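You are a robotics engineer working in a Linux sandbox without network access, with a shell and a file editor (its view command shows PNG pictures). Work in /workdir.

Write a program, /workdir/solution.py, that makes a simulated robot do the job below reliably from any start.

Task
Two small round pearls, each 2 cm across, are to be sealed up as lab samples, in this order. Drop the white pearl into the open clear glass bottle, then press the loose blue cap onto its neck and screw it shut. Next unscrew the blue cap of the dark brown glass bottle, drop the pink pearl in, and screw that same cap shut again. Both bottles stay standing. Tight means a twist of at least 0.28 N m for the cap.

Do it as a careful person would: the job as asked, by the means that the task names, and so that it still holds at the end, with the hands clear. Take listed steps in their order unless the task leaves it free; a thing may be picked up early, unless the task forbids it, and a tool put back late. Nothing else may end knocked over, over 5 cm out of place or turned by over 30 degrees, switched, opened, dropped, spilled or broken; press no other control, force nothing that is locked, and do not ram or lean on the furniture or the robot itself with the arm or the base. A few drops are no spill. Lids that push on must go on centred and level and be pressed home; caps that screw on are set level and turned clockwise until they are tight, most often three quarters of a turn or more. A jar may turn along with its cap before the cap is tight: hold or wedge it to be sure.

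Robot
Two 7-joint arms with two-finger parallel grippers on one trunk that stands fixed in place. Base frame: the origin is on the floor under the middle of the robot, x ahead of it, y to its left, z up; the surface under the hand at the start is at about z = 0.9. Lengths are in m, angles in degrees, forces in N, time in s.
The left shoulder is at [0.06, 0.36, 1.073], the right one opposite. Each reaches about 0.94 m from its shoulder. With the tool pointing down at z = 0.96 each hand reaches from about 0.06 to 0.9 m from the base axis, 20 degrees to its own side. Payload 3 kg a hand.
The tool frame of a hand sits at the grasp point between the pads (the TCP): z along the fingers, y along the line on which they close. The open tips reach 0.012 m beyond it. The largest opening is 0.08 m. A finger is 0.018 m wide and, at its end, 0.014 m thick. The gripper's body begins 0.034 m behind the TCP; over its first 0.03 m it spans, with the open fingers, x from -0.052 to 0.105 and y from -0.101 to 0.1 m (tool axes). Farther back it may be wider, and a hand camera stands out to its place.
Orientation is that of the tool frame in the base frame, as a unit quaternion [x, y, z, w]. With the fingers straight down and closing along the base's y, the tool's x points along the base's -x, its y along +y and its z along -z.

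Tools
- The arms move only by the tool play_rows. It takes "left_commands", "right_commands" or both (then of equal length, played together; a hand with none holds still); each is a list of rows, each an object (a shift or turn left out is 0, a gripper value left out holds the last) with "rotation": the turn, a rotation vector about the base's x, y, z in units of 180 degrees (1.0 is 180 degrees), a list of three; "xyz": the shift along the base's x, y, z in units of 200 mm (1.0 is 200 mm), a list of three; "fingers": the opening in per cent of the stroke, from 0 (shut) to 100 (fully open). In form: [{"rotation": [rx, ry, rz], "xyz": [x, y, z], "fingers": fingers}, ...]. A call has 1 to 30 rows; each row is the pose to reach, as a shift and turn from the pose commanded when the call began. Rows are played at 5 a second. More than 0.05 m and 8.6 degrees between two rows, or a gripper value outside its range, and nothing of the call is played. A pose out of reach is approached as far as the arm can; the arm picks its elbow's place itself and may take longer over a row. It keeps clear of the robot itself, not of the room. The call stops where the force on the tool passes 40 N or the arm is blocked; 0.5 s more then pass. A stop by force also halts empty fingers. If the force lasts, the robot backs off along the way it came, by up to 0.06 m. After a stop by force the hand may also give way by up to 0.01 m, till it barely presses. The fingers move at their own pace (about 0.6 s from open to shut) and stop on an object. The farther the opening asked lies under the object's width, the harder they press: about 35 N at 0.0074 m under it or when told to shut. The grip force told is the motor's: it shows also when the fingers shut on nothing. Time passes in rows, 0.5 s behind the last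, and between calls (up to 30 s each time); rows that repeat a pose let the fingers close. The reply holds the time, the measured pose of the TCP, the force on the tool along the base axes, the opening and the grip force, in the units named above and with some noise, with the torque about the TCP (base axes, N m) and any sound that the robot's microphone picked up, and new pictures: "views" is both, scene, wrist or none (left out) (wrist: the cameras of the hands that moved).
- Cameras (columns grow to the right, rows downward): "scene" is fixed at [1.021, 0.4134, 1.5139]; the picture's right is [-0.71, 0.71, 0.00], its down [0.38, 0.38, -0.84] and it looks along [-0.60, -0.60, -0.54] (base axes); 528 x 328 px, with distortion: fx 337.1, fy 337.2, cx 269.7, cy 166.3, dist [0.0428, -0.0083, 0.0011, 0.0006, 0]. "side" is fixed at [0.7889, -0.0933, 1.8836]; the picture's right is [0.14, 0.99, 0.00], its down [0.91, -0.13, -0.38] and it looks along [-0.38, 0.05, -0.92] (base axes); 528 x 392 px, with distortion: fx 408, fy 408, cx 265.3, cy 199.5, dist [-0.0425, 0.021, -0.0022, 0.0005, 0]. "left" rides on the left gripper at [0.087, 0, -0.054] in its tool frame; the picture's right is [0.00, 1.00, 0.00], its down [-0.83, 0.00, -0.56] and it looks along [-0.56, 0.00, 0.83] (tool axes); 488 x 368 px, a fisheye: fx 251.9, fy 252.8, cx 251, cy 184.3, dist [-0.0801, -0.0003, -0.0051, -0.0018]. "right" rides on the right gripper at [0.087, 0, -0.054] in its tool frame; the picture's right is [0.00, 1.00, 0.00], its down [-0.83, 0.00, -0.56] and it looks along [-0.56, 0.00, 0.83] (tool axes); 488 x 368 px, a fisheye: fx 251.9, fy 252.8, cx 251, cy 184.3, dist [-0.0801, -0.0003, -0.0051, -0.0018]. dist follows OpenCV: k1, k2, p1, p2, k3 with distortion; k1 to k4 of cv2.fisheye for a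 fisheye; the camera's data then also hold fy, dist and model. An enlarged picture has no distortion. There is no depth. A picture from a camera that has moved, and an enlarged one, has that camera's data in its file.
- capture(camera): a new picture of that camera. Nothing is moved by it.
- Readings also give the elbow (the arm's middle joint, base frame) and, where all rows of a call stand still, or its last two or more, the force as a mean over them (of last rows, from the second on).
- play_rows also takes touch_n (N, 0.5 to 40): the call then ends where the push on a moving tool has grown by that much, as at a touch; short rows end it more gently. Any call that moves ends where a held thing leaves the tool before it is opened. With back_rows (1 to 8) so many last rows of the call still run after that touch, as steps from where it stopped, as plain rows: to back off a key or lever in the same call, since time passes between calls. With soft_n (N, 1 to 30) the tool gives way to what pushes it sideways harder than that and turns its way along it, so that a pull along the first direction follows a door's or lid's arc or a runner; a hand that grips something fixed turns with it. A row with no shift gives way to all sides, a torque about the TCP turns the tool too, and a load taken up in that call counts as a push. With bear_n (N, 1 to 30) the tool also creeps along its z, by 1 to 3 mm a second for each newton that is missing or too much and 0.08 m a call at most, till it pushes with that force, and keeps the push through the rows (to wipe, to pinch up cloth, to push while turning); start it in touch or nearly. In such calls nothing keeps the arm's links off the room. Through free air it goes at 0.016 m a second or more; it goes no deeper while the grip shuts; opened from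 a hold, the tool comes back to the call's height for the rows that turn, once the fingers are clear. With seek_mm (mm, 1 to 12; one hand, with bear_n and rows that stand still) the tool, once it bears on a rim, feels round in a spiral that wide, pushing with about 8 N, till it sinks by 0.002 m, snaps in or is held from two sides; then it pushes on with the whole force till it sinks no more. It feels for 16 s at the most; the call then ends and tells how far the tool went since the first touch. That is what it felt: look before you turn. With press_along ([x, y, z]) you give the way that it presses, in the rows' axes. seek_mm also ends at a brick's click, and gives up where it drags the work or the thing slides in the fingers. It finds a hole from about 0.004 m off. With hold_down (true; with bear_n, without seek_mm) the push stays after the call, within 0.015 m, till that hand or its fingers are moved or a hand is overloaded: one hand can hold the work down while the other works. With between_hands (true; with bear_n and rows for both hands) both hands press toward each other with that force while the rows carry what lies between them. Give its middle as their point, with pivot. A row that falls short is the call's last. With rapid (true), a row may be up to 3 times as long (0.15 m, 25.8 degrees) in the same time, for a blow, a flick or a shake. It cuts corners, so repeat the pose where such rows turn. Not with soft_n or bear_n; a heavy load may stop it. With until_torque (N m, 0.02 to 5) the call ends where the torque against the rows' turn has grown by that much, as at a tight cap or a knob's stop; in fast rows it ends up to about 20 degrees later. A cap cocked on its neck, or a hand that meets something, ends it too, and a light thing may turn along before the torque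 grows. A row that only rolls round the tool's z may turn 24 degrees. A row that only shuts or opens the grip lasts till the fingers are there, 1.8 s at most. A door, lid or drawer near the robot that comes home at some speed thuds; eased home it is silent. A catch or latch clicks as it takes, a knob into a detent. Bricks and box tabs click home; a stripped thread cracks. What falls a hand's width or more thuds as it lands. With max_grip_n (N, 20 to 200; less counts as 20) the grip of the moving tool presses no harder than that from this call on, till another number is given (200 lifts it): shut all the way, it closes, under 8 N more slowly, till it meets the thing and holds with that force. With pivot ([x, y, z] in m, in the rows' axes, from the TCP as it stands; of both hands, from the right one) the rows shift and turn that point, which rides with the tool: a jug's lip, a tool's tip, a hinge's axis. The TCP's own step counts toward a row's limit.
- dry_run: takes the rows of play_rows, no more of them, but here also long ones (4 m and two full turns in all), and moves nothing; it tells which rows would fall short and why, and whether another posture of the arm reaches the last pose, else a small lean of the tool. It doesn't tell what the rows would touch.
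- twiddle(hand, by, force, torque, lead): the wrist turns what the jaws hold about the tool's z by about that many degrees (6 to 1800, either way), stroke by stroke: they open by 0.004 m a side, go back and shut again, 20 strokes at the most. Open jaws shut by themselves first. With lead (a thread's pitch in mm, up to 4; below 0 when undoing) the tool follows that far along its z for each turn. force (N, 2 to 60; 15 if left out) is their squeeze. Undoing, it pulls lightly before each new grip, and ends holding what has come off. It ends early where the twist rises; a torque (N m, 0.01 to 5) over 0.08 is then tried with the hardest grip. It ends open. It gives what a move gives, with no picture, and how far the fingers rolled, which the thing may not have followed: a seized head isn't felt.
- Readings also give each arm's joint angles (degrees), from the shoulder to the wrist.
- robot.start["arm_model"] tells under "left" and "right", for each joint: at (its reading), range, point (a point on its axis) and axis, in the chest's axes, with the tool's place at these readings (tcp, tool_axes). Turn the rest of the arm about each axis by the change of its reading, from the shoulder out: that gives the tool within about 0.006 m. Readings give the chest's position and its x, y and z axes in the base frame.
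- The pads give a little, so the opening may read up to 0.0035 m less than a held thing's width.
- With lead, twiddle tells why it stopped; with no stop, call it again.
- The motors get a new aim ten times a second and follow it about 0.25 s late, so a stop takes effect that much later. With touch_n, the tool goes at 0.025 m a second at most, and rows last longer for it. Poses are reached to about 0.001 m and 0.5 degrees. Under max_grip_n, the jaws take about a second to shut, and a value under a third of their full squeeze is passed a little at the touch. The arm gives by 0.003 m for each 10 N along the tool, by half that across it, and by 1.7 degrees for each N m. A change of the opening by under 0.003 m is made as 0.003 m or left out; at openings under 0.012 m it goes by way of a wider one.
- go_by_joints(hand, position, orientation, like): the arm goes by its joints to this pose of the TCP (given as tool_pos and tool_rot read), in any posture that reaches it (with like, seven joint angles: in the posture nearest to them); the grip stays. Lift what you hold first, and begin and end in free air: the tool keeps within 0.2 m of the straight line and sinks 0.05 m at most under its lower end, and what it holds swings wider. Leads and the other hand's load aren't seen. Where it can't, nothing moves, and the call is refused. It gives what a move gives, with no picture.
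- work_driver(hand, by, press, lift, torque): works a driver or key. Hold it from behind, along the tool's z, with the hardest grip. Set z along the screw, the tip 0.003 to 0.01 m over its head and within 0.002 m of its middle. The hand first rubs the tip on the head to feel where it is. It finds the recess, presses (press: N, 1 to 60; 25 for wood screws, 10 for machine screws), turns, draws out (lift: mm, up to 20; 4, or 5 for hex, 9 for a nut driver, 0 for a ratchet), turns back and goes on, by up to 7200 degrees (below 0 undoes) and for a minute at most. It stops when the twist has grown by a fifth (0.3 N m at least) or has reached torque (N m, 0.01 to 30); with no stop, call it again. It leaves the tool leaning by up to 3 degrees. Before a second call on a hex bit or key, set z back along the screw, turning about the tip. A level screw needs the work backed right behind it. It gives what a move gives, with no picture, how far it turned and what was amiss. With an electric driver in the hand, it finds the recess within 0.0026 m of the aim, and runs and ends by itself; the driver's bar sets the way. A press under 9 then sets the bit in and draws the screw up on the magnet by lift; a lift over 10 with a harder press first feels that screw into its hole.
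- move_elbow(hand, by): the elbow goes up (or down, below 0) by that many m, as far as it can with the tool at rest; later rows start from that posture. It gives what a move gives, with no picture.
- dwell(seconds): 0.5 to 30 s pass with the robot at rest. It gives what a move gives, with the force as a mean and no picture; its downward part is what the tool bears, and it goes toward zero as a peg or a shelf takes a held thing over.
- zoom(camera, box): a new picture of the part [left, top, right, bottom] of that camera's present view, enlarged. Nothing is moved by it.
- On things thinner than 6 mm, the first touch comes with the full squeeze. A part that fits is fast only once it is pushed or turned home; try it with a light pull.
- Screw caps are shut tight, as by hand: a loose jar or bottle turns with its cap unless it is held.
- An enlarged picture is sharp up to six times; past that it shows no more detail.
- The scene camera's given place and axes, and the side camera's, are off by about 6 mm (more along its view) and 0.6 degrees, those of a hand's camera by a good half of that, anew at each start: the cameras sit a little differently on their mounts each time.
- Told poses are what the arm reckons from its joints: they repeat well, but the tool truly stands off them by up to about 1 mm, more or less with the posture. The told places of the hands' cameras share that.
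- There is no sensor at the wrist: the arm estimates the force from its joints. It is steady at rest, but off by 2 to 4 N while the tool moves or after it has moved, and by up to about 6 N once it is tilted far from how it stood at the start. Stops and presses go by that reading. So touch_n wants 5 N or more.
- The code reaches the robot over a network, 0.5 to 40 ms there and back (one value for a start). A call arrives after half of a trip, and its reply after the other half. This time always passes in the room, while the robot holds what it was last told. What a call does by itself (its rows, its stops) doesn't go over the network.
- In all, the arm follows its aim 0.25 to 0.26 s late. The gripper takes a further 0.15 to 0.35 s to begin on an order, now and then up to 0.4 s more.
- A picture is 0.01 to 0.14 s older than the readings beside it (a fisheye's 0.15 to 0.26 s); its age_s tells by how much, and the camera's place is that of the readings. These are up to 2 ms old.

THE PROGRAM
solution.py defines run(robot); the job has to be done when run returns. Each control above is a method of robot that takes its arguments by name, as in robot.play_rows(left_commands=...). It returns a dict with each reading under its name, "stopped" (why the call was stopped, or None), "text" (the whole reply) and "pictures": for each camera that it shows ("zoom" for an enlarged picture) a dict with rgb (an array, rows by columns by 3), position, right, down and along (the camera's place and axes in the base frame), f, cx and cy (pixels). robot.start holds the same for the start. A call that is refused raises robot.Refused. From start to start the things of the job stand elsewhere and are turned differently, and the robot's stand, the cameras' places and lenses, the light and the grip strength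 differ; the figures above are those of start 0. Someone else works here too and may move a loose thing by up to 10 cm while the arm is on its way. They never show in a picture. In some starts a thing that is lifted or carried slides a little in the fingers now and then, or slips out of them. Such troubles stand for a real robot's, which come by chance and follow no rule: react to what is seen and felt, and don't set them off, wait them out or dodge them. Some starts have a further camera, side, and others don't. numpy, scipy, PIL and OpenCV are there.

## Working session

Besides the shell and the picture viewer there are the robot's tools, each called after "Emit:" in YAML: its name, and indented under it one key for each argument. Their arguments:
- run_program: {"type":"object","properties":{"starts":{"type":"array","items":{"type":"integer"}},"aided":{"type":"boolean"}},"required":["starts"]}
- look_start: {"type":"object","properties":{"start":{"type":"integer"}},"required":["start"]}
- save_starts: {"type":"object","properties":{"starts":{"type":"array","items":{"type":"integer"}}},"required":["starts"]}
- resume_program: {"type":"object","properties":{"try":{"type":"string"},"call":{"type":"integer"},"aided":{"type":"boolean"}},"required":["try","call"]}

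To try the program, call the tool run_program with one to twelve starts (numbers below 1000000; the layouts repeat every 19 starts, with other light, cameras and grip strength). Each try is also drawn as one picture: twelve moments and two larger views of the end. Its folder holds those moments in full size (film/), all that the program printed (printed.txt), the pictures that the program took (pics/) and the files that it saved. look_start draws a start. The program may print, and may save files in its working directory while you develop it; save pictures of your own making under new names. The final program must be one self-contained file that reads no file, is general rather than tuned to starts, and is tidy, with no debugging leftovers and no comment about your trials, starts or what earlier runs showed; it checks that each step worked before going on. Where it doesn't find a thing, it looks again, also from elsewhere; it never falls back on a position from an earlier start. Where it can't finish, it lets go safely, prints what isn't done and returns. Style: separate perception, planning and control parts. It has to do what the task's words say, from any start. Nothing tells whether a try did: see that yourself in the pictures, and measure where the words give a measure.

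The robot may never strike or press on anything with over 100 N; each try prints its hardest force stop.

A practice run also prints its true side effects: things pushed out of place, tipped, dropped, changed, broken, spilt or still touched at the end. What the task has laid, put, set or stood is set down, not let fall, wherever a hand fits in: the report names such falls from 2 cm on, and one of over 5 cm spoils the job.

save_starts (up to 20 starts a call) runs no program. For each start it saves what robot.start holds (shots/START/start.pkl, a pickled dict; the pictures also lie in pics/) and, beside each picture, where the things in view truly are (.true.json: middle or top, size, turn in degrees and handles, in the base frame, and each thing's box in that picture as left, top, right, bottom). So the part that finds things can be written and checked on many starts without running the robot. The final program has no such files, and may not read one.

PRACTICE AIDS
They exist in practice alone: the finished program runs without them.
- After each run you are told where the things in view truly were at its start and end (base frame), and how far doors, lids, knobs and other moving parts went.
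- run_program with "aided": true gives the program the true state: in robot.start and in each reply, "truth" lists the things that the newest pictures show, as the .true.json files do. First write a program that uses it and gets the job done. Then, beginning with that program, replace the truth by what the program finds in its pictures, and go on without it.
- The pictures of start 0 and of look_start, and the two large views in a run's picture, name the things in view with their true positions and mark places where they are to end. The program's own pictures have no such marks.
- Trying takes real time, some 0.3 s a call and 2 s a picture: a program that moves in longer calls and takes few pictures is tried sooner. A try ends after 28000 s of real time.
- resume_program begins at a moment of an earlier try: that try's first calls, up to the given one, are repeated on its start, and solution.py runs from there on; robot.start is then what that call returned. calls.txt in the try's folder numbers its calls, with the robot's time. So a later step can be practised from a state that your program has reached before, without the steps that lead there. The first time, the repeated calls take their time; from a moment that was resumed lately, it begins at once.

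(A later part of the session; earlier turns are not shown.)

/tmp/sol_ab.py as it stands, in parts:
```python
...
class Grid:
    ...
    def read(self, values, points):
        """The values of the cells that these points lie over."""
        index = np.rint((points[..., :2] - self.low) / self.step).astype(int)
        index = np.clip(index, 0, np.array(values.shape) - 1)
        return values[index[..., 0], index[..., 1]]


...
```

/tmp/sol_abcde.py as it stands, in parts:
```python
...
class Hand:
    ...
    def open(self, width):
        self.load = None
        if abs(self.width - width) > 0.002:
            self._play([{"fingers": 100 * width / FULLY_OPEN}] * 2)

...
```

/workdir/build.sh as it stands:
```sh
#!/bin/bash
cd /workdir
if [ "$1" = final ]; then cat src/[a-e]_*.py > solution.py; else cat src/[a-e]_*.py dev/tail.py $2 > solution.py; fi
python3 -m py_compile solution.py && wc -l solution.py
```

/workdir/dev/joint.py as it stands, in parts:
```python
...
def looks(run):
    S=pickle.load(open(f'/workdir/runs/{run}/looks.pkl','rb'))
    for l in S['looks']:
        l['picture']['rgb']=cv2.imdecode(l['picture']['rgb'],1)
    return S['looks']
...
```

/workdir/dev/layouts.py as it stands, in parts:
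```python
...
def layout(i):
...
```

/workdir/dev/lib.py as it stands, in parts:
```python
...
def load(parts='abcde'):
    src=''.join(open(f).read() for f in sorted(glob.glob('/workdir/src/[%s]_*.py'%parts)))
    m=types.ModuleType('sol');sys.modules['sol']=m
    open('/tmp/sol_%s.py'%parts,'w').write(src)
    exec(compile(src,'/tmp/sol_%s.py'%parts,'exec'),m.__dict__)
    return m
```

```bash
cd /workdir && cat src/b_perception.py
```

```text
# ---------------------------------------------------------------------------------------------- perception

class Grid:
    """Square cells on a level plane; rows run along x and columns along y."""

    def __init__(self, low, high, step):
        self.low, self.step = np.array(low, float), step
        self.xy = np.stack(np.meshgrid(*(np.arange(a, b, step) for a, b in zip(low, high)), indexing="ij"), -1)

    def points(self, z):
        return np.dstack([self.xy, np.full(self.xy.shape[:2], z)])

    def near(self, place, radius):
        return np.linalg.norm(self.xy - place[:2], axis=-1) < radius

    def read(self, values, points):
        """The values of the cells that these points lie over."""
        index = np.rint((points[..., :2] - self.low) / self.step).astype(int)
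        index = np.clip(index, 0, np.array(values.shape) - 1)
        return values[index[..., 0], index[..., 1]]


WORK_AREA = Grid((0.3, -0.8), (1.1, 0.8), 0.002)


class View:
    """A hand camera's picture (fisheye or enlarged), placed with the correction for that camera's mount."""

    def __init__(self, picture, mount):
        self.picture = picture
        self.rgb = np.asarray(picture["rgb"], np.float32)
        told = np.array([picture[axis] for axis in ("right", "down", "along")], float)
        self.origin = np.asarray(picture["position"], float) + mount[:3] @ told
        self.axes = Rotation.from_rotvec(mount[3:]).as_matrix() @ told

    def project(self, points):
        x, y, z = np.moveaxis((points - self.origin) @ self.axes.T, -1, 0)
        p = self.picture
        if p.get("model") == "fisheye":
            radius = np.hypot(x, y) + 1e-9
            angle = np.minimum(np.arctan2(radius, z), np.pi / 2)
            scale = angle * (1 + sum(k * angle ** (2 * i + 2) for i, k in enumerate(p["dist"]))) / radius
        else:
            scale = 1 / np.maximum(z, 1e-6)
        return np.stack([p["cx"] + p["f"] * scale * x, p["cy"] + p.get("fy", p["f"]) * scale * y], -1)

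    def shows(self, points):
        uv = self.project(points)
        ahead = unit(points - self.origin) @ self.axes[2] > np.cos(np.radians(65))
        return ahead & ((uv > 0) & (uv < np.array(self.rgb.shape[1::-1]) - 1)).all(-1)

    def colours(self, points):
        """The colours seen at an array (rows by columns) of points."""
        return sample(self.rgb, self.project(points))

    def on_level(self, point, z):
        """Where the line of sight through a point meets a height."""
        return self.origin + (point - self.origin) * (z - self.origin[2]) / (point[2] - self.origin[2])

    def pixel_size(self, point):
        return np.linalg.norm(point - self.origin) / self.picture["f"]


def sample(image, uv):
    return cv2.remap(image, uv.astype(np.float32), None, cv2.INTER_LINEAR, borderMode=cv2.BORDER_REPLICATE)


def blur(image, sigma):
    return cv2.GaussianBlur(image.astype(np.float32), (0, 0), sigma)


def around(image, radius):
    """For each pixel, the values on a circle round it (along the first axis)."""
    shifts = [np.float32([[1, 0, -y], [0, 1, -x]]) for x, y, _ in circle(radius, count=24)]
    return np.array([cv2.warpAffine(image, shift, image.shape[::-1], borderMode=cv2.BORDER_REPLICATE)
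                     for shift in shifts])


def tone(rgb):
    return np.log(np.asarray(rgb, np.float32) + 8)


def hue(tones):
    """Blue over green and red over green; shade changes neither."""
    return tones[..., [2, 0]] - tones[..., [1]]


def is_wood(rgb):
    blue, red = np.moveaxis(hue(tone(rgb)), -1, 0)
    return (blue < -0.12) & (blue > -0.5) & (red > 0.03) & (red < 0.3) & (rgb[..., 1] > 80)


def is_blue(rgb):
    blue, red = np.moveaxis(hue(tone(rgb)), -1, 0)
    return (blue > 0.28) & (red < -0.05) & (rgb[..., 2] - rgb[..., 0] > 30)


@dataclass
class Sighting:
    """The pose of a thing whose outline was fitted in a view."""
    view: View
    look: "Look"
    centre: np.ndarray  # by its direction and apparent size
    rot: np.ndarray
    share: float  # of the outline that matches the picture

    @property
    def rise(self):
        """How far it seems to be above the height at which it belongs."""
        return self.centre[2] - self.look.height_at(self.rot[:, 2])

    @property
    def place(self):
        """Where it is if it is at that height, or plainly sits loose above it; this is more exact than `centre`."""
        is_loose = self.rise > 0.6 * self.look.loose_rise and np.linalg.norm(self.centre - self.view.origin) < 0.3
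        return self.view.on_level(self.centre, self.centre[2] - self.rise + is_loose * self.look.loose_rise)[:2]

    def rings(self, radii, z=0.0):
        """The colours along circles about the thing's axis."""
        return self.view.colours(self.centre + np.array([circle(radius, z) for radius in radii]) @ self.rot.T)


class Look:
    """How a round thing shows in pictures.

    height     of its middle when it is upright
    size       radius of a ball that holds it
    outlines   convex point sets about its middle, each with the sign of `contrast` inside its outline
    likeness   rates each cell of a top-down picture, drawn at `height`, as the thing's middle
    contrast   a grey picture with an edge along the outlines
    """
    poses = [(np.eye(3), None)]  # how it may lie, each with the axis about which that is free
    loose_rise = 0.0  # how much higher it is where it sits loose
    roughness = 0.0005  # how far its edge may stray from the outlines
    ceilings = (np.inf,)  # a fit is tried with each; it begins by ignoring the edges above that value of `contrast`

    def height_at(self, axis):
        return self.height

    def confirms(self, seen):
        """Whether a sighting has the right colours."""
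        return True

    def axis(self, seen, before):
        """The direction from the thing's foot to its top, given what it was taken to be before."""
        return UP


class CapLook(Look):
    """A blue cylinder on a bottle. Its side, which mirrors the table, can be much less blue than its top."""
    height, size, loose_rise, ceilings = CAP_SHUT, 0.027, 0.0042, (np.inf, 22)
    outlines = [(np.vstack([circle(CAP_RADIUS, z) for z in (-CAP_HEIGHT / 2, CAP_HEIGHT / 2)]), 1)]
    least_likeness, least_edge, least_share = 0.2, 7, 0.6

    def likeness(self, flat, step):
        blue = is_blue(flat)
        return blur(blue, 0.014 / step) - blur(blue, 0.035 / step)

    def contrast(self, rgb):
        return rgb[..., 2] - rgb[..., :2].mean(-1)

    def confirms(self, seen):
        return is_blue(seen.rings([0.3 * CAP_RADIUS, 0.6 * CAP_RADIUS])).mean() > 0.6


class LooseCapLook(CapLook):
    """A blue cylinder on the table, on either end or on its side."""
    height, loose_rise = TABLE + CAP_HEIGHT / 2, 0.0
    poses = Look.poses + [(turn(UP, yaw) @ turn((0, 1, 0), 90), UP) for yaw in range(0, 180, 30)]

    def height_at(self, axis):
        return TABLE + abs(axis[2]) * CAP_HEIGHT / 2 + np.hypot(*axis[:2]) * CAP_RADIUS

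    def axis(self, seen, before):
        """The end that faces the camera is the opening if it shows a light rim round a dark inside."""
        line = seen.rot[:, 2]
        facing = line @ unit(seen.view.origin - seen.centre)
        if abs(facing) < 0.3:
            return line if line @ before > 0 else -line
        end = np.sign(facing)
        light = tone(seen.rings(CAP_RADIUS * np.array([0.75, 0.8, 0.9, 0.93, 0.96]), end * CAP_HEIGHT / 2))[..., 2]
        hollow = np.median(light[2:].max(0) - light[:2].mean(0)) > 0.15
        return line * (-end if hollow else end)


class MouthLook(Look):
    """The rim of an open glass bottle: a dark ring."""
    height, size = BOTTLE_TOP, 0.022
    outlines = [(circle(MOUTH_RADII[0]), 1), (circle(MOUTH_RADII[1]), -1)]
    least_likeness, least_edge, least_share = 0.4, 0.1, 0.5

    def likeness(self, flat, step):
        light = self.contrast(flat)
        inside, rim, outside = (around(light, (np.mean(MOUTH_RADII) + off) / step) for off in (-0.005, 0, 0.005))
        return np.clip((np.minimum(inside, outside) - rim) / 0.12, -0.4, 1).mean(0)

    def contrast(self, rgb):
        return tone(rgb[..., :2].mean(-1))


class PearlLook(Look):
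    """A small, flat, rounded thing of one pale tint, with bare wood round it."""
    height, size, roughness = TABLE + PEARL_HEIGHT / 2, 0.012, 0.0009
    outlines = [(np.vstack([circle(PEARL_RADIUS * np.cos(a), PEARL_HEIGHT / 2 * np.sin(a), 48)
                            for a in np.linspace(-1.2, 1.2, 13)]), 1)]
    least_likeness, least_edge, least_share = 0.15, 0.04, 0.7

    def __init__(self, tint, least_light):
        self.tint, self.least_light = np.array(tint), least_light  # its hue and its green tone, less those of the wood

    def likeness(self, flat, step):
        wood = cv2.medianBlur(flat.astype(np.uint8), 2 * int(0.03 / step) + 1)
        change = tone(blur(flat, 0.001 / step)) - tone(wood)
        match = np.exp(-((hue(change) - self.tint) ** 2).sum(-1) / 0.1 ** 2) * (change[..., 1] > -0.2)
        other = np.linalg.norm(hue(change), axis=-1) > 0.1
        return blur(match, 0.004 / step) - 2 * np.maximum(blur(other, 0.016 / step) - 0.2, 0)

    def contrast(self, rgb):
        return tone(rgb) @ np.float32([-0.5, -0.5, 1])

    def confirms(self, seen):
        inside = seen.rings(PEARL_RADIUS * np.array([0.2, 0.4, 0.6])).reshape(-1, 3)
        around = seen.rings(PEARL_RADIUS * np.array([1.4, 1.8])).reshape(-1, 3)
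        bare = is_wood(around)
        if bare.mean() < 0.6:
            return False
        change = np.median(tone(inside), 0) - np.median(tone(around[bare]), 0)
        return np.linalg.norm(hue(change) - self.tint) < 0.09 and change[1] > self.least_light


class BottledPearlLook(Look):
    """A pearl on a bottle's floor, seen through the mouth: reflections there are as light, but of a warmer hue."""
    height, size, roughness = PearlLook.height + 0.005, PearlLook.size, 0.0012
    outlines = PearlLook.outlines
    least_likeness, least_edge, least_share = 0.85, 0.01, 0.7

    def likeness(self, flat, step):
        cool = blur(self.contrast(flat), 0.6)
        inside, outside = (around(cool, part * PEARL_RADIUS / step) for part in (0.8, 1.15))
        return blur(np.clip((inside - outside) / 0.02, -0.4, 1).mean(0), 1.0)

    def contrast(self, rgb):
        return tone(rgb) @ np.float32([-1, 0.5, 0.5])


WHITE_PEARL = PearlLook((0.2, -0.13), 0.03)
PINK_PEARL = PearlLook((0.27, 0.05), -0.2)
BOTTLED_PEARL = BottledPearlLook()
LOOSE_CAP = LooseCapLook()
CAPPED_BOTTLE = CapLook()
OPEN_BOTTLE = MouthLook()


def likely_places(views, look, grid=WORK_AREA, count=5):
    """The places most like the thing, best first; each with the views that show it there, the clearest first."""
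    points = grid.points(look.height)
    maps = np.array([np.maximum(look.likeness(view.colours(points), grid.step), 0) * view.shows(points)
                     for view in views])
    total = maps.sum(0) * (maps.max(0) > look.least_likeness)
    found = []
    while len(found) < count and total.any():
        i, j = np.unravel_index(total.argmax(), total.shape)
        clearest = [views[k] for k in np.argsort(-maps[:, i, j]) if maps[k, i, j] > look.least_likeness]
        found.append((points[i, j], clearest))
        total[grid.near(points[i, j], 1.5 * look.size)] = 0
    return found


def edge_points(view, look, grey, centre, rot, reach):
    """Follow the expected outlines and find the strongest edge within `reach` pixels across each piece of them.

    Gives the model points, the outward normals in the picture, and the edges' offsets along these normals.
    """
    normals = circle(1, count=72)[:, :2]
    offsets = np.arange(-reach - 1, reach + 2)
    pieces = []
    for shape, sign in look.outlines:
        model = shape[(view.project(centre + shape @ rot.T) @ normals.T).argmax(0)]
        uv = view.project(centre + model @ rot.T)
        profile = sign * sample(grey, uv[:, None] + offsets[:, None] * normals[:, None])
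        drop = np.maximum(profile[:, :-2] - profile[:, 2:], 0)
        top = drop.argmax(1)[:, None]
        weight = drop ** 4 * (np.abs(np.arange(drop.shape[1]) - top) <= 2) + 1e-12
        edge = (uv * normals).sum(1) + weight @ offsets[1:-1] / weight.sum(1)
        clear = (drop.max(1) > look.least_edge) & view.shows(centre + model @ rot.T)
        pieces.append((model[clear], normals[clear], edge[clear]))
    return [np.concatenate(part) for part in zip(*pieces)]


def fit_outline(view, look, centre, rot, hinge=None, ceiling=np.inf):
    """Fit a thing's middle, and its turn about `hinge` if one is given. None if too little of the outline matches."""
    grey = blur(look.contrast(view.rgb), 1.0)
    pixel = view.pixel_size(centre)
    whole = 72 * len(look.outlines)

    def pose(p):
        return centre + p[:3] / 1000, rot if hinge is None else turn(hinge, p[3]) @ rot

    def misfit(p):
        middle, axes = pose(p)
        return np.r_[(view.project(middle + model @ axes.T) * normals).sum(1) - edges, 0.01 * p]

    p = np.zeros(4)
    for part, most in ((0.3, ceiling), (0.15, ceiling), (0.06, np.inf), (0.03, np.inf)):
        reach = max(3, int(max(part * look.size, look.roughness) / pixel))
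        model, normals, edges = edge_points(view, look, np.minimum(grey, most), *pose(p), reach)
        if len(edges) < whole * look.least_share:
            return None
        p = least_squares(misfit, p, loss="cauchy", f_scale=reach / 4).x
    share = np.sum(np.abs(misfit(p)[:len(edges)]) < max(1.2, look.roughness / pixel)) / whole
    return Sighting(view, look, *pose(p), share) if share >= look.least_share else None


def measure(view, look, expected, within):
    """Sight a thing in an enlarged view. None if it isn't near `expected`."""
    span = within + 0.04
    grid = Grid(expected[:2] - span, expected[:2] + span, 0.001)
    most_rise = 0.008 + 0.06 * (view.origin[2] - look.height)
    for place, _ in likely_places([view], look, grid, count=3):
        if apart(place, expected) < within:
            fits = [fit_outline(view, look, view.on_level(place, look.height_at(rot[:, 2])), rot, hinge, ceiling)
                    for (rot, hinge), ceiling in product(look.poses, look.ceilings)]
            if fits := [seen for seen in fits if seen and abs(seen.rise) < most_rise and look.confirms(seen)]:
                return max(fits, key=lambda seen: seen.share - 0.3 * abs(seen.rise) / most_rise)
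    return None


def is_dark_glass(view, place):
    """Whether the wall of the bottle at this place is dark where it faces the camera."""
    wall = np.array([circle(0.9 * BOTTLE_RADIUS, z) for z in np.linspace(TABLE + 0.03, BOTTLE_SHOULDER, 6)])
    facing = wall[0, :, :2] @ (view.origin - place)[:2] > 0
    colours = view.colours(at_height(place, 0) + wall[:, facing])
    return np.mean(colours[..., 1] < 70) > 0.35


def calibrate(sightings):
    """The shift and turn of a hand camera's mount, from one thing of known height measured from several poses.

    The thing's place and a small error of its apparent size are fitted along. None if the sightings don't agree.
    """
    height = sightings[0].look.height
    rays = [seen.view.axes @ (seen.centre - seen.view.origin) for seen in sightings]

    def misfit(p):
        errors = []
        for seen, ray in zip(sightings, rays):
            camera = View(seen.view.picture, p[:6])
            error = camera.axes @ (at_height(p[7:], height) - camera.origin) - ray * (1 + p[6])
            along = unit(ray) * (error @ unit(ray))
            errors.append((error - along) / 0.0003 + along / 0.0007)
        return np.r_[np.ravel(errors), p[:3] / 0.004, p[3:6] / np.radians(0.4), p[6] / 0.005]

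    fit = least_squares(misfit, np.r_[np.zeros(7), sightings[0].centre[:2]], x_scale=0.001)
    return fit.x[:6] if np.abs(fit.fun).max() < 5 else None


def hidden_by(view, columns):
    """A mask over the work area: where upright columns (place, radius, top) hide the table in a view."""
    hidden = np.zeros(WORK_AREA.xy.shape[:2], bool)
    for place, radius, top in columns:
        stretch = (top - TABLE) / (view.origin[2] - top)
        shadow = stretch * (place - view.origin[:2])
        along = np.clip((WORK_AREA.xy - place) @ shadow / (shadow @ shadow + 1e-9), 0, 1)
        across = np.linalg.norm(WORK_AREA.xy - place - along[..., None] * shadow, axis=-1)
        hidden |= across < radius * (1 + along * stretch) + 0.015
    return hidden


def map_table(views):
    """Masks over the work area: the bare table top, and the table top with all that lies on it."""
    points = WORK_AREA.points(TABLE)
    bare = np.zeros(points.shape[:2], bool)
    for view in views:
        flat = blur(view.colours(points), 1.0)
        wooden = view.shows(points) & is_wood(flat)
        if wooden.any():
            change = tone(flat) - np.median(tone(flat[wooden]), 0)
            spotty = np.abs(tone(flat) - tone(cv2.medianBlur(flat.astype(np.uint8), 21))).max(-1) > 0.09
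            bare |= wooden & ~spotty & (np.linalg.norm(hue(change), axis=-1) < 0.12) & (change[..., 1] > -0.45)
    bare = cv2.morphologyEx(bare.astype(np.uint8), cv2.MORPH_OPEN, np.ones((7, 7), np.uint8))
    top = np.zeros_like(bare)
    regions = cv2.findContours(bare, cv2.RETR_EXTERNAL, cv2.CHAIN_APPROX_SIMPLE)[0]
    if regions:
        cv2.fillConvexPoly(top, cv2.convexHull(max(regions, key=cv2.contourArea)), 1)
    return bare > 0, cv2.erode(top, np.ones((13, 13), np.uint8)) > 0
```

```bash
cd /workdir && for s in 7 10 6; do echo "== $s"; grep -v '\] pl\|\] go' runs/029_start$s/log.txt | cut -c1-170 | grep -v ' see ' | head -50; done; cat dev/x_hook2.py
```

```text
== 7
[0 0s] >> let_go
[2 4s] >> survey clear bottle brown bottle cap white pearl pink pearl
[11 6s] >> calibrate left
[11 6s] >> approach left brown bottle
[18 15s] << approach cost 1.2 az -30 tilt -0
[31 32s] << calibrate [ 2.3  1.8 -5.3] [-0.03 -0.25 -0.13]
[31 32s] >> calibrate right
[31 32s] >> approach right clear bottle
[38 39s] << approach cost 1.9 az 30 tilt -0
[52 58s] << calibrate [-2.4 -2.2  6.2] [ 0.02  0.01 -0.03]
[52 58s] >> let_go
[52 58s] >> survey brown bottle
[61 60s] >> hold brown bottle
[61 60s] >> carry brown bottle
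[61 60s] >> approach left brown bottle
[68 97s] << approach cost 10.2 az -30 tilt -0
[77 114s] >> survey brown bottle
[85 115s] >> carry brown bottle
[85 115s] >> approach left brown bottle
[92 154s] << approach cost 9.5 az -30 tilt -0
[102 173s] >> survey brown bottle
[110 174s] >> carry brown bottle
[110 174s] >> approach left brown bottle
[117 211s] << approach cost 8.4 az -15 tilt -0
[126 227s] >> survey brown bottle
[134 228s] PRINT Traceback (most recent call last):
  File "solution.py", line 1778, in run
    _main(_Spy(robot))
    ~~~~~^^^^^^^^^^^^^
  File "solution.py", line 1790, in _main
    h=job.hold(job.brown);way=job.reach_top(h,job.brown);h.advance(way.stops[-1],way.rot,guarded=True)
  File "solution.py", line 1731, in g
    r = f(self, *a, **k)
  File "solution.py", line 1523, in hold
    raise Mishap(f"there is no room to hold the {bottle.name}")
<run_path>.Mishap: there is no room to hold the brown bottle

== 10
[0 0s] >> let_go
[2 3s] >> survey clear bottle brown bottle cap white pearl pink pearl
[11 5s] >> calibrate left
[11 5s] >> approach left brown bottle
[17 11s] << approach cost 0.6 az -30 tilt -0
[30 27s] << calibrate [ 0.3 -2.4  1.7] [ 0.01 -0.05 -0.03]
[30 27s] >> calibrate right
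[30 27s] >> approach right clear bottle
[36 31s] << approach cost 0.7 az 30 tilt -0
[42 37s] PRINT Trying to p: the clear bottle is not where it was seen.
[42 37s] >> let_go
[44 41s] >> survey clear bottle brown bottle cap white pearl pink pearl
[55 43s] >> calibrate right
[55 43s] >> approach right clear bottle
[61 51s] << approach cost 0.9 az 30 tilt -0
[74 68s] << calibrate [0.3 0.8 0.7] [0.35 0.12 0.1 ]
[74 68s] >> let_go
[74 68s] >> survey brown bottle
[82 69s] >> hold brown bottle
[82 69s] >> carry brown bottle
[82 69s] >> approach left brown bottle
[89 106s] << approach cost 9.1 az -15 tilt -0
[98 124s] >> survey brown bottle
[106 125s] >> carry brown bottle
[106 125s] >> approach left brown bottle
[113 162s] << approach cost 7.9 az -30 tilt -0
[122 179s] >> survey brown bottle
[130 180s] >> carry brown bottle
[130 180s] >> approach left brown bottle
[137 218s] << approach cost 7.6 az -30 tilt -0
[146 235s] >> survey brown bottle
[154 236s] PRINT Traceback (most recent call last):
  File "solution.py", line 1778, in run
    _main(_Spy(robot))
    ~~~~~^^^^^^^^^^^^^
  File "solution.py", line 1790, in _main
    h=job.hold(job.brown);way=job.reach_top(h,job.brown);h.advance(way.stops[-1],way.rot,guarded=True)
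  File "solution.py", line 1731, in g
    r = f(self, *a, **k)
  File "solution.py", line 1523, in hold
    raise Mishap(f"there is no room to hold the {bottle.name}")
<run_path>.Mishap: there is no room to hold the brown bottle

== 6
[0 0s] >> let_go
[2 4s] >> survey clear bottle brown bottle cap white pearl pink pearl
[11 6s] >> calibrate left
[11 6s] >> approach left clear bottle
[17 12s] << approach cost 1.2 az -60 tilt -0
[23 19s] PRINT Trying to p: the clear bottle is not where it was seen.
[23 19s] >> let_go
[25 23s] >> survey clear bottle brown bottle cap white pearl pink pearl
[35 24s] >> calibrate left
[35 24s] >> approach left clear bottle
[41 32s] << approach cost 1.1 az -30 tilt -0
[54 49s] << calibrate [-2.7 -0.6 -3. ] [0.14 0.23 0.11]
[54 49s] >> calibrate right
[54 49s] >> approach right clear bottle
[60 55s] << approach cost 1.1 az 30 tilt -0
[73 72s] << calibrate [-1.  -3.  -1.6] [-0.21 -0.11 -0.09]
[73 72s] >> let_go
[73 72s] >> survey brown bottle
[82 74s] >> hold brown bottle
[82 74s] >> carry brown bottle
[82 74s] >> approach right brown bottle
[89 112s] << approach cost 15.2 az 15 tilt -0
[99 136s] >> survey brown bottle
[107 137s] >> approach left brown bottle
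[115 151s] << approach cost 9.6 az 130 tilt 86
[116 156s] >> has_moved brown bottle
[116 156s] >> search brown bottle
[120 160s] >> approach right brown bottle
[128 170s] << approach cost 4.6 az 130 tilt -0
[129 172s] >> regrip right
[131 176s] << regrip idle 0.15 [('cap', [0.627, 0.161, 1.029], -173.0, 0), ('lab', [0.627, 0.161, 0.968], -173.0, 0)]
[132 178s] >> regrip right
[135 183s] << regrip idle 0.11 [('cap', [0.627, 0.161, 1.03], -104.0, 0), ('lab', [0.627, 0.161, 0.968], -173.0, 0)]
[136 186s] >> regrip right
[139 192s] << regrip idle 0.18 [('cap', [0.627, 0.161, 1.03], -34.0, 0), ('lab', [0.627, 0.161, 0.968], -173.0, 0)]
[146 204s] CYC dz 9 dx -2.4 f 200 side 1 w 0.0461 shift -1.0 w2 0.0600 df -0.6 drag 0
[150 210s] CYC dz 12 dx 1.5 f 20 side -1 w 0.0463 shift -0.1 w2 0.0603 df 3.9 drag 0
[155 217s] CYC dz 0 dx -2.1 f 20 side 1 w 0.0467 shift -1.1 w2 0.0597 df 3.8 drag 0
[159 224s] CYC dz 3 dx 0.5 f 20 side -1 w 0.0467 shift 0.3 w2 0.0597 df 0.2 drag 0
[164 231s] CYC dz 3 dx 1.2 f 20 side 1 w 0.0465 shift -0.9 w2 0.0605 df -0.3 drag 0
[168 237s] CYC dz 6 dx -1.6 f 20 side -1 w 0.0467 shift -0.2 w2 0.0597 df -1.6 drag 0
[172 245s] CYC dz 12 dx 2.4 f 20 side 1 w 0.0463 shift -0.3 w2 0.0603 df 1.7 drag 0
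[176 252s] CYC dz 9 dx 1.6 f 20 side -1 w 0.0460 shift 0.0 w2 0.0600 df 0.4 drag 0
[180 257s] CYC dz 0 dx 0.3 f 200 side 1 w 0.0469 shift -0.6 w2 0.0599 df 2.0 drag 0
[184 264s] CYC dz 12 dx -2.1 f 20 side -1 w 0.0460 shift 0.0 w2 0.0600 df 2.6 drag 0
[189 271s] CYC dz 12 dx 0.2 f 20 side 1 w 0.0463 shift -1.0 w2 0.0603 df 2.9 drag 0
[193 278s] CYC dz 6 dx 1.2 f 200 side -1 w 0.0470 shift 0.1 w2 0.0600 df 2.2 drag 0
[198 285s] CYC dz 6 dx -0.0 f 20 side 1 w 0.0466 shift -0.9 w2 0.0596 df 3.4 drag 0
[202 292s] CYC dz 6 dx 0.1 f 20 side -1 w 0.0461 shift 0.1 w2 0.0601 df 3.2 drag 0
[206 300s] CYC dz 6 dx -0.4 f 200 side 1 w 0.0470 shift 0.4 w2 0.0600 df 0.1 drag 0
def _main(robot):
    job=Job(robot);job.let_go();job.attempt("p",job.prepare)
    rng=np.random.default_rng(int(1e4*job.brown.place[0]))
    job.survey(job.brown)
    h=job.hold(job.brown);way=job.reach_top(h,job.brown);h.advance(way.stops[-1],way.rot,guarded=True)
    held=job.holder.pos
    for k in range(3):
        job.regrip(h,way,-1,200);h.screw(70,pace=(0.01,6))
    h.open(0.06)
    def cap(): return _true(h.pos,["cap"])
    def follows(sign):
        a=cap()["yaw"];h.step((0,0,0),sign*12*UP);return abs((cap()["yaw"]-a+180)%360-180)
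    side=1
    for k in range(110):
        dz=rng.choice([0,3,6,9,12]);dx=rng.uniform(-2.5,2.5);force=int(rng.choice([20,20,200]))
        rot=turn(UP,side*rng.uniform(15,35))@way.rot
        c=np.array(cap()["centre"]);pos=np.r_[way.stops[-1][:2],c[2]+dz/1000]+rot[:,0]*dx/1000
        h.move(pos,rot)
        h._play([{"fingers":0}]*3,max_grip_n=force);w=h.width
        h.move(np.r_[way.stops[-1][:2],h.pos[2]-side*0.0005]+(turn(UP,-side*50)@rot)[:,0]*dx/1000,turn(UP,-side*50)@rot,pace=(0.01,6))
        p=h.pos;f=h._reading("wrist_force")-job.holder._reading("wrist_force")
        h.open(0.06)
        shift=1000*(h.pos-p)@h.rot[:,1];df=(h._reading("wrist_force")-job.holder._reading("wrist_force"))@h.rot[:,1]
        w2=h.width
        drag=follows(side) if abs(shift)>0.8 or w2<0.0594 else 0
        _log("CYC dz %d dx %.1f f %d side %d w %.4f shift %.1f w2 %.4f df %.1f drag %d"%(dz,dx,force,side,w,shift,w2,df,drag))
        if drag>4:
            names=list(rng.permutation(["wide","shear","down","regrip"]))*2
            for name in names:
                p=np.r_[way.stops[-1][:2],h.pos[2]]
                if name=="wide":
                    h.move(p,way.rot);h.open(0.08);h.move(p,may_stop=True);h.move(p,may_stop=True);_log("F",h._reading("wrist_force"),_near(h.pos));h.open(0.06)
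                if name=="shear":
                    for s in (1,-1): h.move(p+s*0.008*h.rot[:,0],may_stop=True);_log("F",h._reading("wrist_force"),_near(h.pos))
                if name=="down":
                    h.move(p-0.008*UP,may_stop=True);_log("F",h._reading("wrist_force"),_near(h.pos))
                if name=="regrip":
                    h._play([{"fingers":0}]*3,max_grip_n=200);h.open(0.06)
                h.move(p,way.rot,may_stop=True)
                d=follows(side)
                _log("REMEDY",name,d,_near(h.pos))
                if d<4: break
            else: return
        side=-side
```

```bash
cd /workdir/dev && cat layouts.py && python3 - <<'E'
from layouts import layout
for i in range(19):
    L=layout(i); print(i,{k:(v.round(2).tolist() if hasattr(v,'round') else v) for k,v in L.items()})
E
nproc
```

```text
import json,glob,numpy as np,functools
@functools.cache
def layout(i):
    seen={}
    for j in range(i%19,76,19):
      for f in glob.glob(f'/workdir/shots/{j}/pics/*.true.json'):
        for t in json.load(open(f))['things']:
            if 'centre' in t: seen[(t['name'],tuple(t['centre']))]=t
    L={}
    caps=[k[1] for k in seen if k[0]=='cap']
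    L['brown']=np.array([c for c in caps if c[2]>1][0][:2])
    lo=[c for c in caps if c[2]<1]
    L["cap"]=np.array(lo[0][:2]) if lo else np.array({7:[0.76,-0.17],9:[0.71,-0.17]}[i%19])
    L['capknown']=bool(lo)
    L['clear']=np.array([k[1] for k in seen if k[0]=='lab bottle' and np.linalg.norm(np.array(k[1][:2])-L['brown'])>0.01][0][:2])
    p=sorted([k[1] for k in seen if k[0]=='coin pearl'],key=lambda c:c[1])
    L['white']=np.array(p[0][:2]);L['pink']=np.array(p[-1][:2])
    return L
0 {'brown': [0.55, 0.09], 'cap': [0.71, -0.17], 'capknown': True, 'clear': [0.64, -0.08], 'white': [0.68, -0.25], 'pink': [0.75, 0.05]}
1 {'brown': [0.54, 0.15], 'cap': [0.71, -0.27], 'capknown': True, 'clear': [0.66, 0.09], 'white': [0.55, -0.29], 'pink': [0.74, 0.06]}
2 {'brown': [0.61, -0.01], 'cap': [0.71, -0.32], 'capknown': True, 'clear': [0.58, -0.21], 'white': [0.63, -0.38], 'pink': [0.8, 0.31]}
3 {'brown': [0.62, 0.35], 'cap': [0.71, -0.22], 'capknown': True, 'clear': [0.57, -0.32], 'white': [0.6, -0.12], 'pink': [0.65, 0.25]}
4 {'brown': [0.62, 0.34], 'cap': [0.71, -0.17], 'capknown': True, 'clear': [0.57, 0.09], 'white': [0.6, -0.11], 'pink': [0.87, 0.13]}
5 {'brown': [0.75, 0.04], 'cap': [0.71, -0.17], 'capknown': True, 'clear': [0.6, -0.03], 'white': [0.59, -0.4], 'pink': [0.76, 0.46]}
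6 {'brown': [0.68, -0.04], 'cap': [0.71, -0.22], 'capknown': True, 'clear': [0.53, -0.07], 'white': [0.6, -0.16], 'pink': [0.75, 0.41]}
7 {'brown': [0.72, 0.1], 'cap': [0.76, -0.17], 'capknown': False, 'clear': [0.74, -0.05], 'white': [0.62, 0.08], 'pink': [0.82, 0.4]}
8 {'brown': [0.57, 0.19], 'cap': [0.71, -0.17], 'capknown': True, 'clear': [0.66, -0.05], 'white': [0.52, -0.22], 'pink': [0.83, 0.38]}
9 {'brown': [0.75, 0.22], 'cap': [0.71, -0.17], 'capknown': False, 'clear': [0.62, -0.08], 'white': [0.52, 0.02], 'pink': [0.79, 0.52]}
10 {'brown': [0.57, 0.27], 'cap': [0.71, -0.17], 'capknown': True, 'clear': [0.55, -0.16], 'white': [0.61, -0.23], 'pink': [0.87, 0.17]}
11 {'brown': [0.6, 0.11], 'cap': [0.71, -0.27], 'capknown': True, 'clear': [0.71, -0.07], 'white': [0.6, -0.01], 'pink': [0.82, 0.38]}
12 {'brown': [0.61, 0.14], 'cap': [0.71, -0.17], 'capknown': True, 'clear': [0.55, -0.23], 'white': [0.57, -0.05], 'pink': [0.85, 0.4]}
13 {'brown': [0.62, -0.02], 'cap': [0.71, -0.27], 'capknown': True, 'clear': [0.55, -0.3], 'white': [0.55, -0.15], 'pink': [0.75, 0.35]}
14 {'brown': [0.54, 0.22], 'cap': [0.71, -0.22], 'capknown': True, 'clear': [0.54, -0.09], 'white': [0.67, -0.09], 'pink': [0.83, 0.34]}
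15 {'brown': [0.58, 0.19], 'cap': [0.71, -0.17], 'capknown': True, 'clear': [0.54, 0.06], 'white': [0.62, -0.11], 'pink': [0.74, 0.52]}
16 {'brown': [0.69, -0.05], 'cap': [0.71, -0.17], 'capknown': True, 'clear': [0.62, 0.06], 'white': [0.54, -0.17], 'pink': [0.86, 0.39]}
17 {'brown': [0.57, 0.21], 'cap': [0.71, -0.22], 'capknown': True, 'clear': [0.58, -0.26], 'white': [0.57, -0.14], 'pink': [0.76, 0.33]}
18 {'brown': [0.64, 0.08], 'cap': [0.71, -0.22], 'capknown': True, 'clear': [0.74, -0.03], 'white': [0.72, -0.27], 'pink': [0.8, 0.48]}
2
```

```bash
cd /workdir && ./build.sh >/dev/null; cat dev/lib.py; for s in 7 10; do echo == $s; grep ' see ' runs/029_start$s/log.txt | awk -F'[][ ]' '$2>=52' | cut -c1-160 | grep -v 'range 0.[01]'; done
```

```text
import types,sys,glob
def load(parts='abcde'):
    src=''.join(open(f).read() for f in sorted(glob.glob('/workdir/src/[%s]_*.py'%parts)))
    m=types.ModuleType('sol');sys.modules['sol']=m
    open('/tmp/sol_%s.py'%parts,'w').write(src)
    exec(compile(src,'/tmp/sol_%s.py'%parts,'exec'),m.__dict__)
    return m
== 7
[57 60s] see mouth exp [ 0.7457 -0.0435] range 0.60 [ 0.7463 -0.0487] dz -2.2 sh 0.92  true [0.745, -0.047, 0.968] tilt 0 ERR [ 1.3 -1.7]
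[58 60s] see capped exp [0.7194 0.0956] range 0.57 [0.7201 0.0958] dz -0.7 sh 1.00   
[59 60s] see cap exp [ 0.7639 -0.1656] range 0.63 [ 0.7609 -0.1716] dz -2.3 sh 1.00 axis [0. 0. 1.]  
[60 60s] see white exp [0.621  0.0733] range 0.62 [0.621  0.0755] dz -7.5 sh 0.99  true [0.623, 0.078, 0.906] tilt 0 ERR [-2.  -2.5]
[61 60s] see pink exp [0.813  0.3871] range 0.64 [0.8156 0.392 ] dz -5.2 sh 1.00  true [0.816, 0.395, 0.906] tilt 0 ERR [-0.4 -3. ]
[81 115s] see mouth exp [ 0.7463 -0.0487] range 0.60 [ 0.7462 -0.0488] dz -2.1 sh 0.92  true [0.745, -0.047, 0.968] tilt 0 ERR [ 1.2 -1.8]
[82 115s] see capped exp [0.7231 0.162 ] range 0.54 [0.7202 0.16  ] dz -1.0 sh 0.99  true [0.722, 0.162, 1.029] tilt 0 ERR [-1.8 -2. ]
[83 115s] see cap exp [ 0.7609 -0.1716] range 0.63 [ 0.761  -0.1714] dz -1.5 sh 1.00 axis [0. 0. 1.]  
[84 115s] see white exp [0.621  0.0755] range 0.62 [0.6214 0.0756] dz -9.6 sh 0.99  true [0.623, 0.078, 0.906] tilt 0 ERR [-1.6 -2.4]
[85 115s] see pink exp [0.8156 0.392 ] range 0.64 [0.8157 0.392 ] dz -4.1 sh 1.00  true [0.816, 0.395, 0.906] tilt 0 ERR [-0.3 -3. ]
[106 174s] see mouth exp [ 0.7462 -0.0488] range 0.60 [ 0.7462 -0.0489] dz -2.3 sh 0.92  true [0.745, -0.047, 0.968] tilt 0 ERR [ 1.2 -1.9]
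[107 174s] see capped exp [0.6619 0.2212] range 0.48 [0.6608 0.2193] dz -0.6 sh 0.99  true [0.662, 0.221, 1.029] tilt 0 ERR [-1.2 -1.7]
[108 174s] see cap exp [ 0.761  -0.1714] range 0.63 [ 0.7609 -0.1714] dz -1.6 sh 1.00 axis [0. 0. 1.]  
[109 174s] see white exp [0.6214 0.0756] range 0.62 [0.6214 0.0754] dz -8.7 sh 1.00  true [0.623, 0.078, 0.906] tilt 0 ERR [-1.6 -2.6]
[110 174s] see pink exp [0.8157 0.392 ] range 0.64 [0.8158 0.3918] dz -3.9 sh 1.00  true [0.816, 0.395, 0.906] tilt 0 ERR [-0.2 -3.2]
[130 228s] see mouth exp [ 0.7462 -0.0489] range 0.60 [ 0.7462 -0.0488] dz -2.4 sh 0.91  true [0.745, -0.047, 0.968] tilt 0 ERR [ 1.2 -1.8]
[131 228s] see capped exp [0.6913 0.2515] range 0.49 [0.6912 0.25  ] dz -0.7 sh 1.00  true [0.692, 0.252, 1.029] tilt 0 ERR [-0.8 -2. ]
[132 228s] see cap exp [ 0.7609 -0.1714] range 0.63 [ 0.761  -0.1714] dz -1.6 sh 1.00 axis [0. 0. 1.]  
[133 228s] see white exp [0.6214 0.0754] range 0.62 [0.6212 0.0757] dz -6.1 sh 1.00  true [0.623, 0.078, 0.906] tilt 0 ERR [-1.8 -2.3]
[134 228s] see pink exp [0.8158 0.3918] range 0.64 [0.8157 0.3919] dz -3.7 sh 1.00  true [0.816, 0.395, 0.906] tilt 0 ERR [-0.3 -3.1]
== 10
[52 43s] see capped exp [0.5684 0.2702] range 0.41 [0.5697 0.2707] dz 1.3 sh 0.92  true [0.567, 0.27, 1.029] tilt 0 ERR [2.7 0.7]
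[53 43s] see cap exp [ 0.7019 -0.1706] range 0.60 [ 0.7015 -0.1708] dz -5.5 sh 1.00 axis [0. 0. 1.]  
[54 43s] see white exp [ 0.6032 -0.2315] range 0.54 [ 0.6031 -0.2314] dz -3.0 sh 1.00  true [0.61, -0.231, 0.906] tilt 0 ERR [-6.9 -0.4]
[55 43s] see pink exp [0.8778 0.1651] range 0.71 [0.8738 0.1671] dz 2.6 sh 1.00  true [0.868, 0.167, 0.906] tilt 0 ERR [5.8 0.1]
[78 69s] see mouth exp [ 0.6357 -0.1209] range 0.50 [ 0.6347 -0.122 ] dz -7.9 sh 0.67  true [0.639, -0.121, 0.968] tilt 0 ERR [-4.3 -1. ]
[79 69s] see capped exp [0.5697 0.2707] range 0.41 [0.5697 0.2707] dz 1.4 sh 0.92  true [0.567, 0.27, 1.029] tilt 0 ERR [2.7 0.7]
[80 69s] see cap exp [ 0.7015 -0.1708] range 0.60 [ 0.7061 -0.1711] dz -4.2 sh 1.00 axis [0. 0. 1.]  
[81 69s] see white exp [ 0.6031 -0.2314] range 0.54 [ 0.6072 -0.2322] dz -2.7 sh 1.00  true [0.61, -0.231, 0.906] tilt 0 ERR [-2.8 -1.2]
[82 69s] see pink exp [0.8738 0.1671] range 0.71 [0.8741 0.1673] dz 3.3 sh 1.00  true [0.868, 0.167, 0.906] tilt 0 ERR [6.1 0.3]
[102 125s] see mouth exp [ 0.6347 -0.122 ] range 0.50 [ 0.635  -0.1218] dz -7.1 sh 0.65  true [0.639, -0.121, 0.968] tilt 0 ERR [-4.  -0.8]
[103 125s] see capped exp [0.5983 0.16  ] range 0.47 [0.6017 0.16  ] dz 1.2 sh 0.99  true [0.598, 0.16, 1.029] tilt 0 ERR [3.7 0. ]
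[104 125s] see cap exp [ 0.7061 -0.1711] range 0.60 [ 0.7063 -0.171 ] dz -3.6 sh 1.00 axis [0. 0. 1.]  
[105 125s] see white exp [ 0.6072 -0.2322] range 0.54 [ 0.6071 -0.2324] dz -4.5 sh 0.99  true [0.61, -0.231, 0.906] tilt 0 ERR [-2.9 -1.4]
[106 125s] see pink exp [0.8741 0.1673] range 0.71 [0.8741 0.1674] dz 3.8 sh 1.00  true [0.868, 0.167, 0.906] tilt 0 ERR [6.1 0.4]
[126 180s] see mouth exp [ 0.635  -0.1218] range 0.50 [ 0.6349 -0.1218] dz -7.3 sh 0.67  true [0.639, -0.121, 0.968] tilt 0 ERR [-4.1 -0.8]
[127 180s] see capped exp [0.5967 0.1003] range 0.50 [0.5993 0.1002] dz 1.1 sh 1.00  true [0.596, 0.1, 1.029] tilt 0 ERR [3.3 0.2]
[128 180s] see cap exp [ 0.7063 -0.171 ] range 0.60 [ 0.7063 -0.1709] dz -3.6 sh 1.00 axis [0. 0. 1.]  
[129 180s] see white exp [ 0.6071 -0.2324] range 0.54 [ 0.6069 -0.2323] dz -3.9 sh 1.00  true [0.61, -0.231, 0.906] tilt 0 ERR [-3.1 -1.3]
[130 180s] see pink exp [0.8741 0.1674] range 0.71 [0.8743 0.1671] dz 4.4 sh 1.00  true [0.868, 0.167, 0.906] tilt 0 ERR [6.3 0.1]
[150 236s] see mouth exp [ 0.6349 -0.1218] range 0.50 [ 0.6349 -0.1218] dz -7.3 sh 0.66  true [0.639, -0.121, 0.968] tilt 0 ERR [-4.1 -0.8]
[151 236s] see capped exp [0.628  0.0709] range 0.53 [0.6313 0.0693] dz 1.3 sh 1.00   
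[152 236s] see cap exp [ 0.7063 -0.1709] range 0.60 [ 0.7063 -0.171 ] dz -3.6 sh 1.00 axis [0. 0. 1.]  
[153 236s] see white exp [ 0.6069 -0.2323] range 0.54 [ 0.6069 -0.2324] dz -3.2 sh 1.00  true [0.61, -0.231, 0.906] tilt 0 ERR [-3.1 -1.4]
[154 236s] see pink exp [0.8743 0.1671] range 0.71 [0.874  0.1675] dz 3.0 sh 1.00  true [0.868, 0.167, 0.906] tilt 0 ERR [6.  0.5]
```

```bash
cd /workdir && ls runs/029_start10; cat runs/029_start10/*.txt | grep -i -m5 'moved\|someone\|pushed'; cd dev; cat > dist.py <<'E'
import pickle,glob,numpy as np,sys,re
from layouts import layout
for d in sorted(glob.glob('/workdir/runs/0[12]*')):
    try: S=pickle.load(open(d+'/looks.pkl','rb'))
    except Exception: continue
    i=int(d.split('start')[1]);L=layout(i)
    seen=S.get('seen',[])
    if not seen: continue
    first=[n for n in (int(m.group(1)) for m in re.finditer(r'^\[(\d+) \d+s\] >> (?:pick|hold|carry)',open(d+'/log.txt').read(),re.M))]
    lim=(first[0]+8) if first else 1e9
    out={}
    for n,name,c,tilt,yaw in seen:
        if n>lim: break
        if name=='cap' and c[2]>1: continue
        keys={'lab bottle':['clear','brown'],'cap':['cap'],'coin pearl':['white','pink']}[name]
        dd={k:np.linalg.norm(L[k]-c[:2]) for k in keys};k=min(dd,key=dd.get)
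        if dd[k]>0.015 and k not in out:
            out[k]=(n,round(dd[k],3),c[:2],{m:round(float(np.linalg.norm(L[m]-c[:2])),3) for m in ('clear','brown','cap','white','pink') if m!=k and np.linalg.norm(L[m]-c[:2])<0.13})
    print(d[14:],i%19,out)
E
python3 dist.py | sed 's/np.float64//g'
```

```text
calls.txt
film
film.png
log.txt
looks.pkl
pics
printed.txt
solution.py
013_start3 3 {}
014_start3 3 {'clear': (46, (0.06), [0.609, -0.369], {})}
015_start1 1 {}
015_start3 3 {'clear': (41, (0.047), [0.568, -0.371], {})}
017_start0 0 {'clear': (40, (0.053), [0.676, -0.046], {'cap': 0.129, 'pink': 0.123})}
017_start1 1 {}
018_start1 1 {'pink': (1, (0.154), [0.615, -0.022], {'clear': 0.117}), 'clear': (1, (0.111), [0.629, -0.02], {}), 'cap': (1, (0.115), [0.597, -0.293], {'white': 0.045})}
019_start23 4 {}
019_start26 7 {}
019_start28 9 {}
019_start37 18 {}
020_start23 4 {}
020_start26 7 {}
020_start28 9 {}
020_start37 18 {}
021_start23 4 {'white': (1, (0.204), [0.56, 0.092], {'clear': 0.013}), 'cap': (8, (0.36), [0.72, 0.19], {})}
022_start23 4 {'cap': (8, (0.36), [0.719, 0.19], {})}
023_start23 4 {}
024_start23 4 {}
025_start23 4 {'cap': (7, (0.359), [0.719, 0.189], {})}
026_start40 2 {'clear': (42, (0.059), [0.627, -0.254], {'cap': 0.106, 'white': 0.123})}
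026_start41 3 {}
026_start42 4 {'clear': (41, (0.061), [0.576, 0.026], {})}
026_start43 5 {}
026_start44 6 {'white': (66, (0.058), [0.566, -0.208], {})}
026_start46 8 {}
026_start48 10 {}
026_start49 11 {}
027_start37 18 {}
027_start39 1 {}
027_start43 5 {'white': (66, (0.057), [0.637, -0.37], {})}
027_start50 12 {}
027_start51 13 {'clear': (41, (0.057), [0.586, -0.344], {})}
027_start52 14 {}
027_start53 15 {}
027_start54 16 {'white': (63, (0.058), [0.571, -0.217], {})}
027_start55 17 {}
028_start52 14 {'white': (1, (0.126), [0.546, -0.079], {'clear': 0.013})}
029_start0 0 {}
029_start10 10 {'clear': (40, (0.067), [0.606, -0.134], {'cap': 0.11, 'white': 0.097})}
029_start11 11 {}
029_start14 14 {}
029_start16 16 {}
029_start17 17 {}
029_start2 2 {}
029_start3 3 {}
029_start4 4 {}
029_start6 6 {'clear': (21, (0.092), [0.586, 0.009], {'brown': 0.11})}
029_start7 7 {}
029_start8 8 {}
```

```bash
cd /workdir && grep -n 'PRINT' runs/027_start50/log.txt | cut -c1-200 | head -20; python3 dev/slips.py 027 2>&1 | cut -c1-220 | head -40; echo; grep -h 'until_torque\|Tz' runs/027_start5[1345]/log.txt | awk '/yaw/' | head -0; cat dev/slips.py
```

```text
281:[247 363s] PRINT Trying to unscrew the brown bottle's cap: the cap slipped out of the left hand.
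359:[314 447s] PRINT Trying to unscrew the brown bottle's cap: the right hand was stopped: stopped in row 12 (right hand): the held thing left the tool; the commanded pose is now the measured one.
464:[398 583s] PRINT Trying to unscrew the brown bottle's cap: the cap slipped out of the right hand.
561:[507 689s] PRINT Trying to screw the brown bottle shut again: the cap is nowhere to be seen.
601:[560 734s] PRINT Trying to screw the brown bottle shut again: the cap is nowhere to be seen.
641:[613 781s] PRINT Trying to screw the brown bottle shut again: the cap is nowhere to be seen.
681:[666 829s] PRINT Trying to screw the brown bottle shut again: the cap is nowhere to be seen.
719:[717 876s] PRINT Trying to screw the brown bottle shut again: the cap is nowhere to be seen.
758:[769 923s] PRINT Trying to screw the brown bottle shut again: the cap is nowhere to be seen.
760:[769 923s] PRINT Not done: screw the brown bottle shut again; put back the bottles that had to be moved.
027_start37 p69 g20 3s SLIP z1.09 | p94 g20 12s slid4 | C128 g17 3s SLIP z1.09 | C152 g17 32s | C194 g20 15s | C325 g17 28s | p367 g19 13s | C446 g17 16s
027_start39 p68 g17 14s | C138 g19 14s | C266 g18 20s | p307 g18 15s | C360 g17 16s
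027_start43 p83 g17 13s | C193 g18 17s
027_start50 p67 g17 11s | C114 g20 22s | C244 g19 6s slid23 SLIP z1.07 | C389 g20 15s SLIP z0.99 | p439 g18 11s
027_start51 p92 g20 3s SLIP z1.11 | p115 g19 12s | C162 g17 21s | C392 g18 22s | p432 g19 12s | C513 g18 13s
027_start52 p69 g18 12s | C115 g20 15s | C380 g20 21s | p420 g19 13s | C467 g21 13s
027_start53 p67 g20 13s | C180 g17 17s | C316 g17 22s | p356 g20 12s | C418 g17 3s SLIP z1.12 | C475 g21 2s SLIP z1.04 | C532 g17 4s SLIP z1.12 | C589 g21 15s
027_start54 p81 g18 12s | C189 g18 18s | C319 g18 26s | p361 g17 11s | C446 g18 14s
027_start55 p68 g19 12s | C115 g17 14s | C243 g17 50s | p283 g18 11s | C328 g17 1s SLIP z0.97 | C372 g17 2s SLIP z0.97 | C414 g17 14s

import re,sys,glob
for f in sorted(sum([glob.glob(f'/workdir/runs/{p}*/log.txt') for p in sys.argv[1:]],[])):
    ev=[];cur=None
    for line in open(f):
        m=re.match(r'\[(\d+) (\d+)s\] (pl|go) (\w) \[([^\]]*)\].* w ([\d.]+) g ([\d.]+)(?: in \[([^\]]*)\])?',line)
        if not m: continue
        n,t,_,h,p,w,g,i=m.groups();z=float(p.split(',')[2]);w=float(w);g=float(g);i=i and list(map(int,i.split()))
        if 'max_grip_n' in line and w<0.05: cur=dict(n=n,t=int(t),h=h,z=z,g=g,w=w,i=i,up=False,slid=0);continue
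        if cur and h==cur['h']:
            if z>cur['z']+0.015 and not cur['up']: cur['up']=int(t)
            if i and cur['i']: cur['slid']=max(cur['slid'],max(abs(a-b) for a,b in zip(i,cur['i'])))
            if g<3:
                if cur['up']: ev.append('%s%s g%.0f %ds%s%s'%('C' if cur['w']>0.04 else 'B' if cur['w']>0.03 else 'p',cur['n'],cur['g'],int(t)-cur['t'],' slid%d'%cur['slid'] if cur['slid']>3 else '',' SLIP z%.2f'%z if w<cur['w']-0.003 else ''))
                cur=None
    if ev: print(f.split('/')[-2],' | '.join(ev))
```

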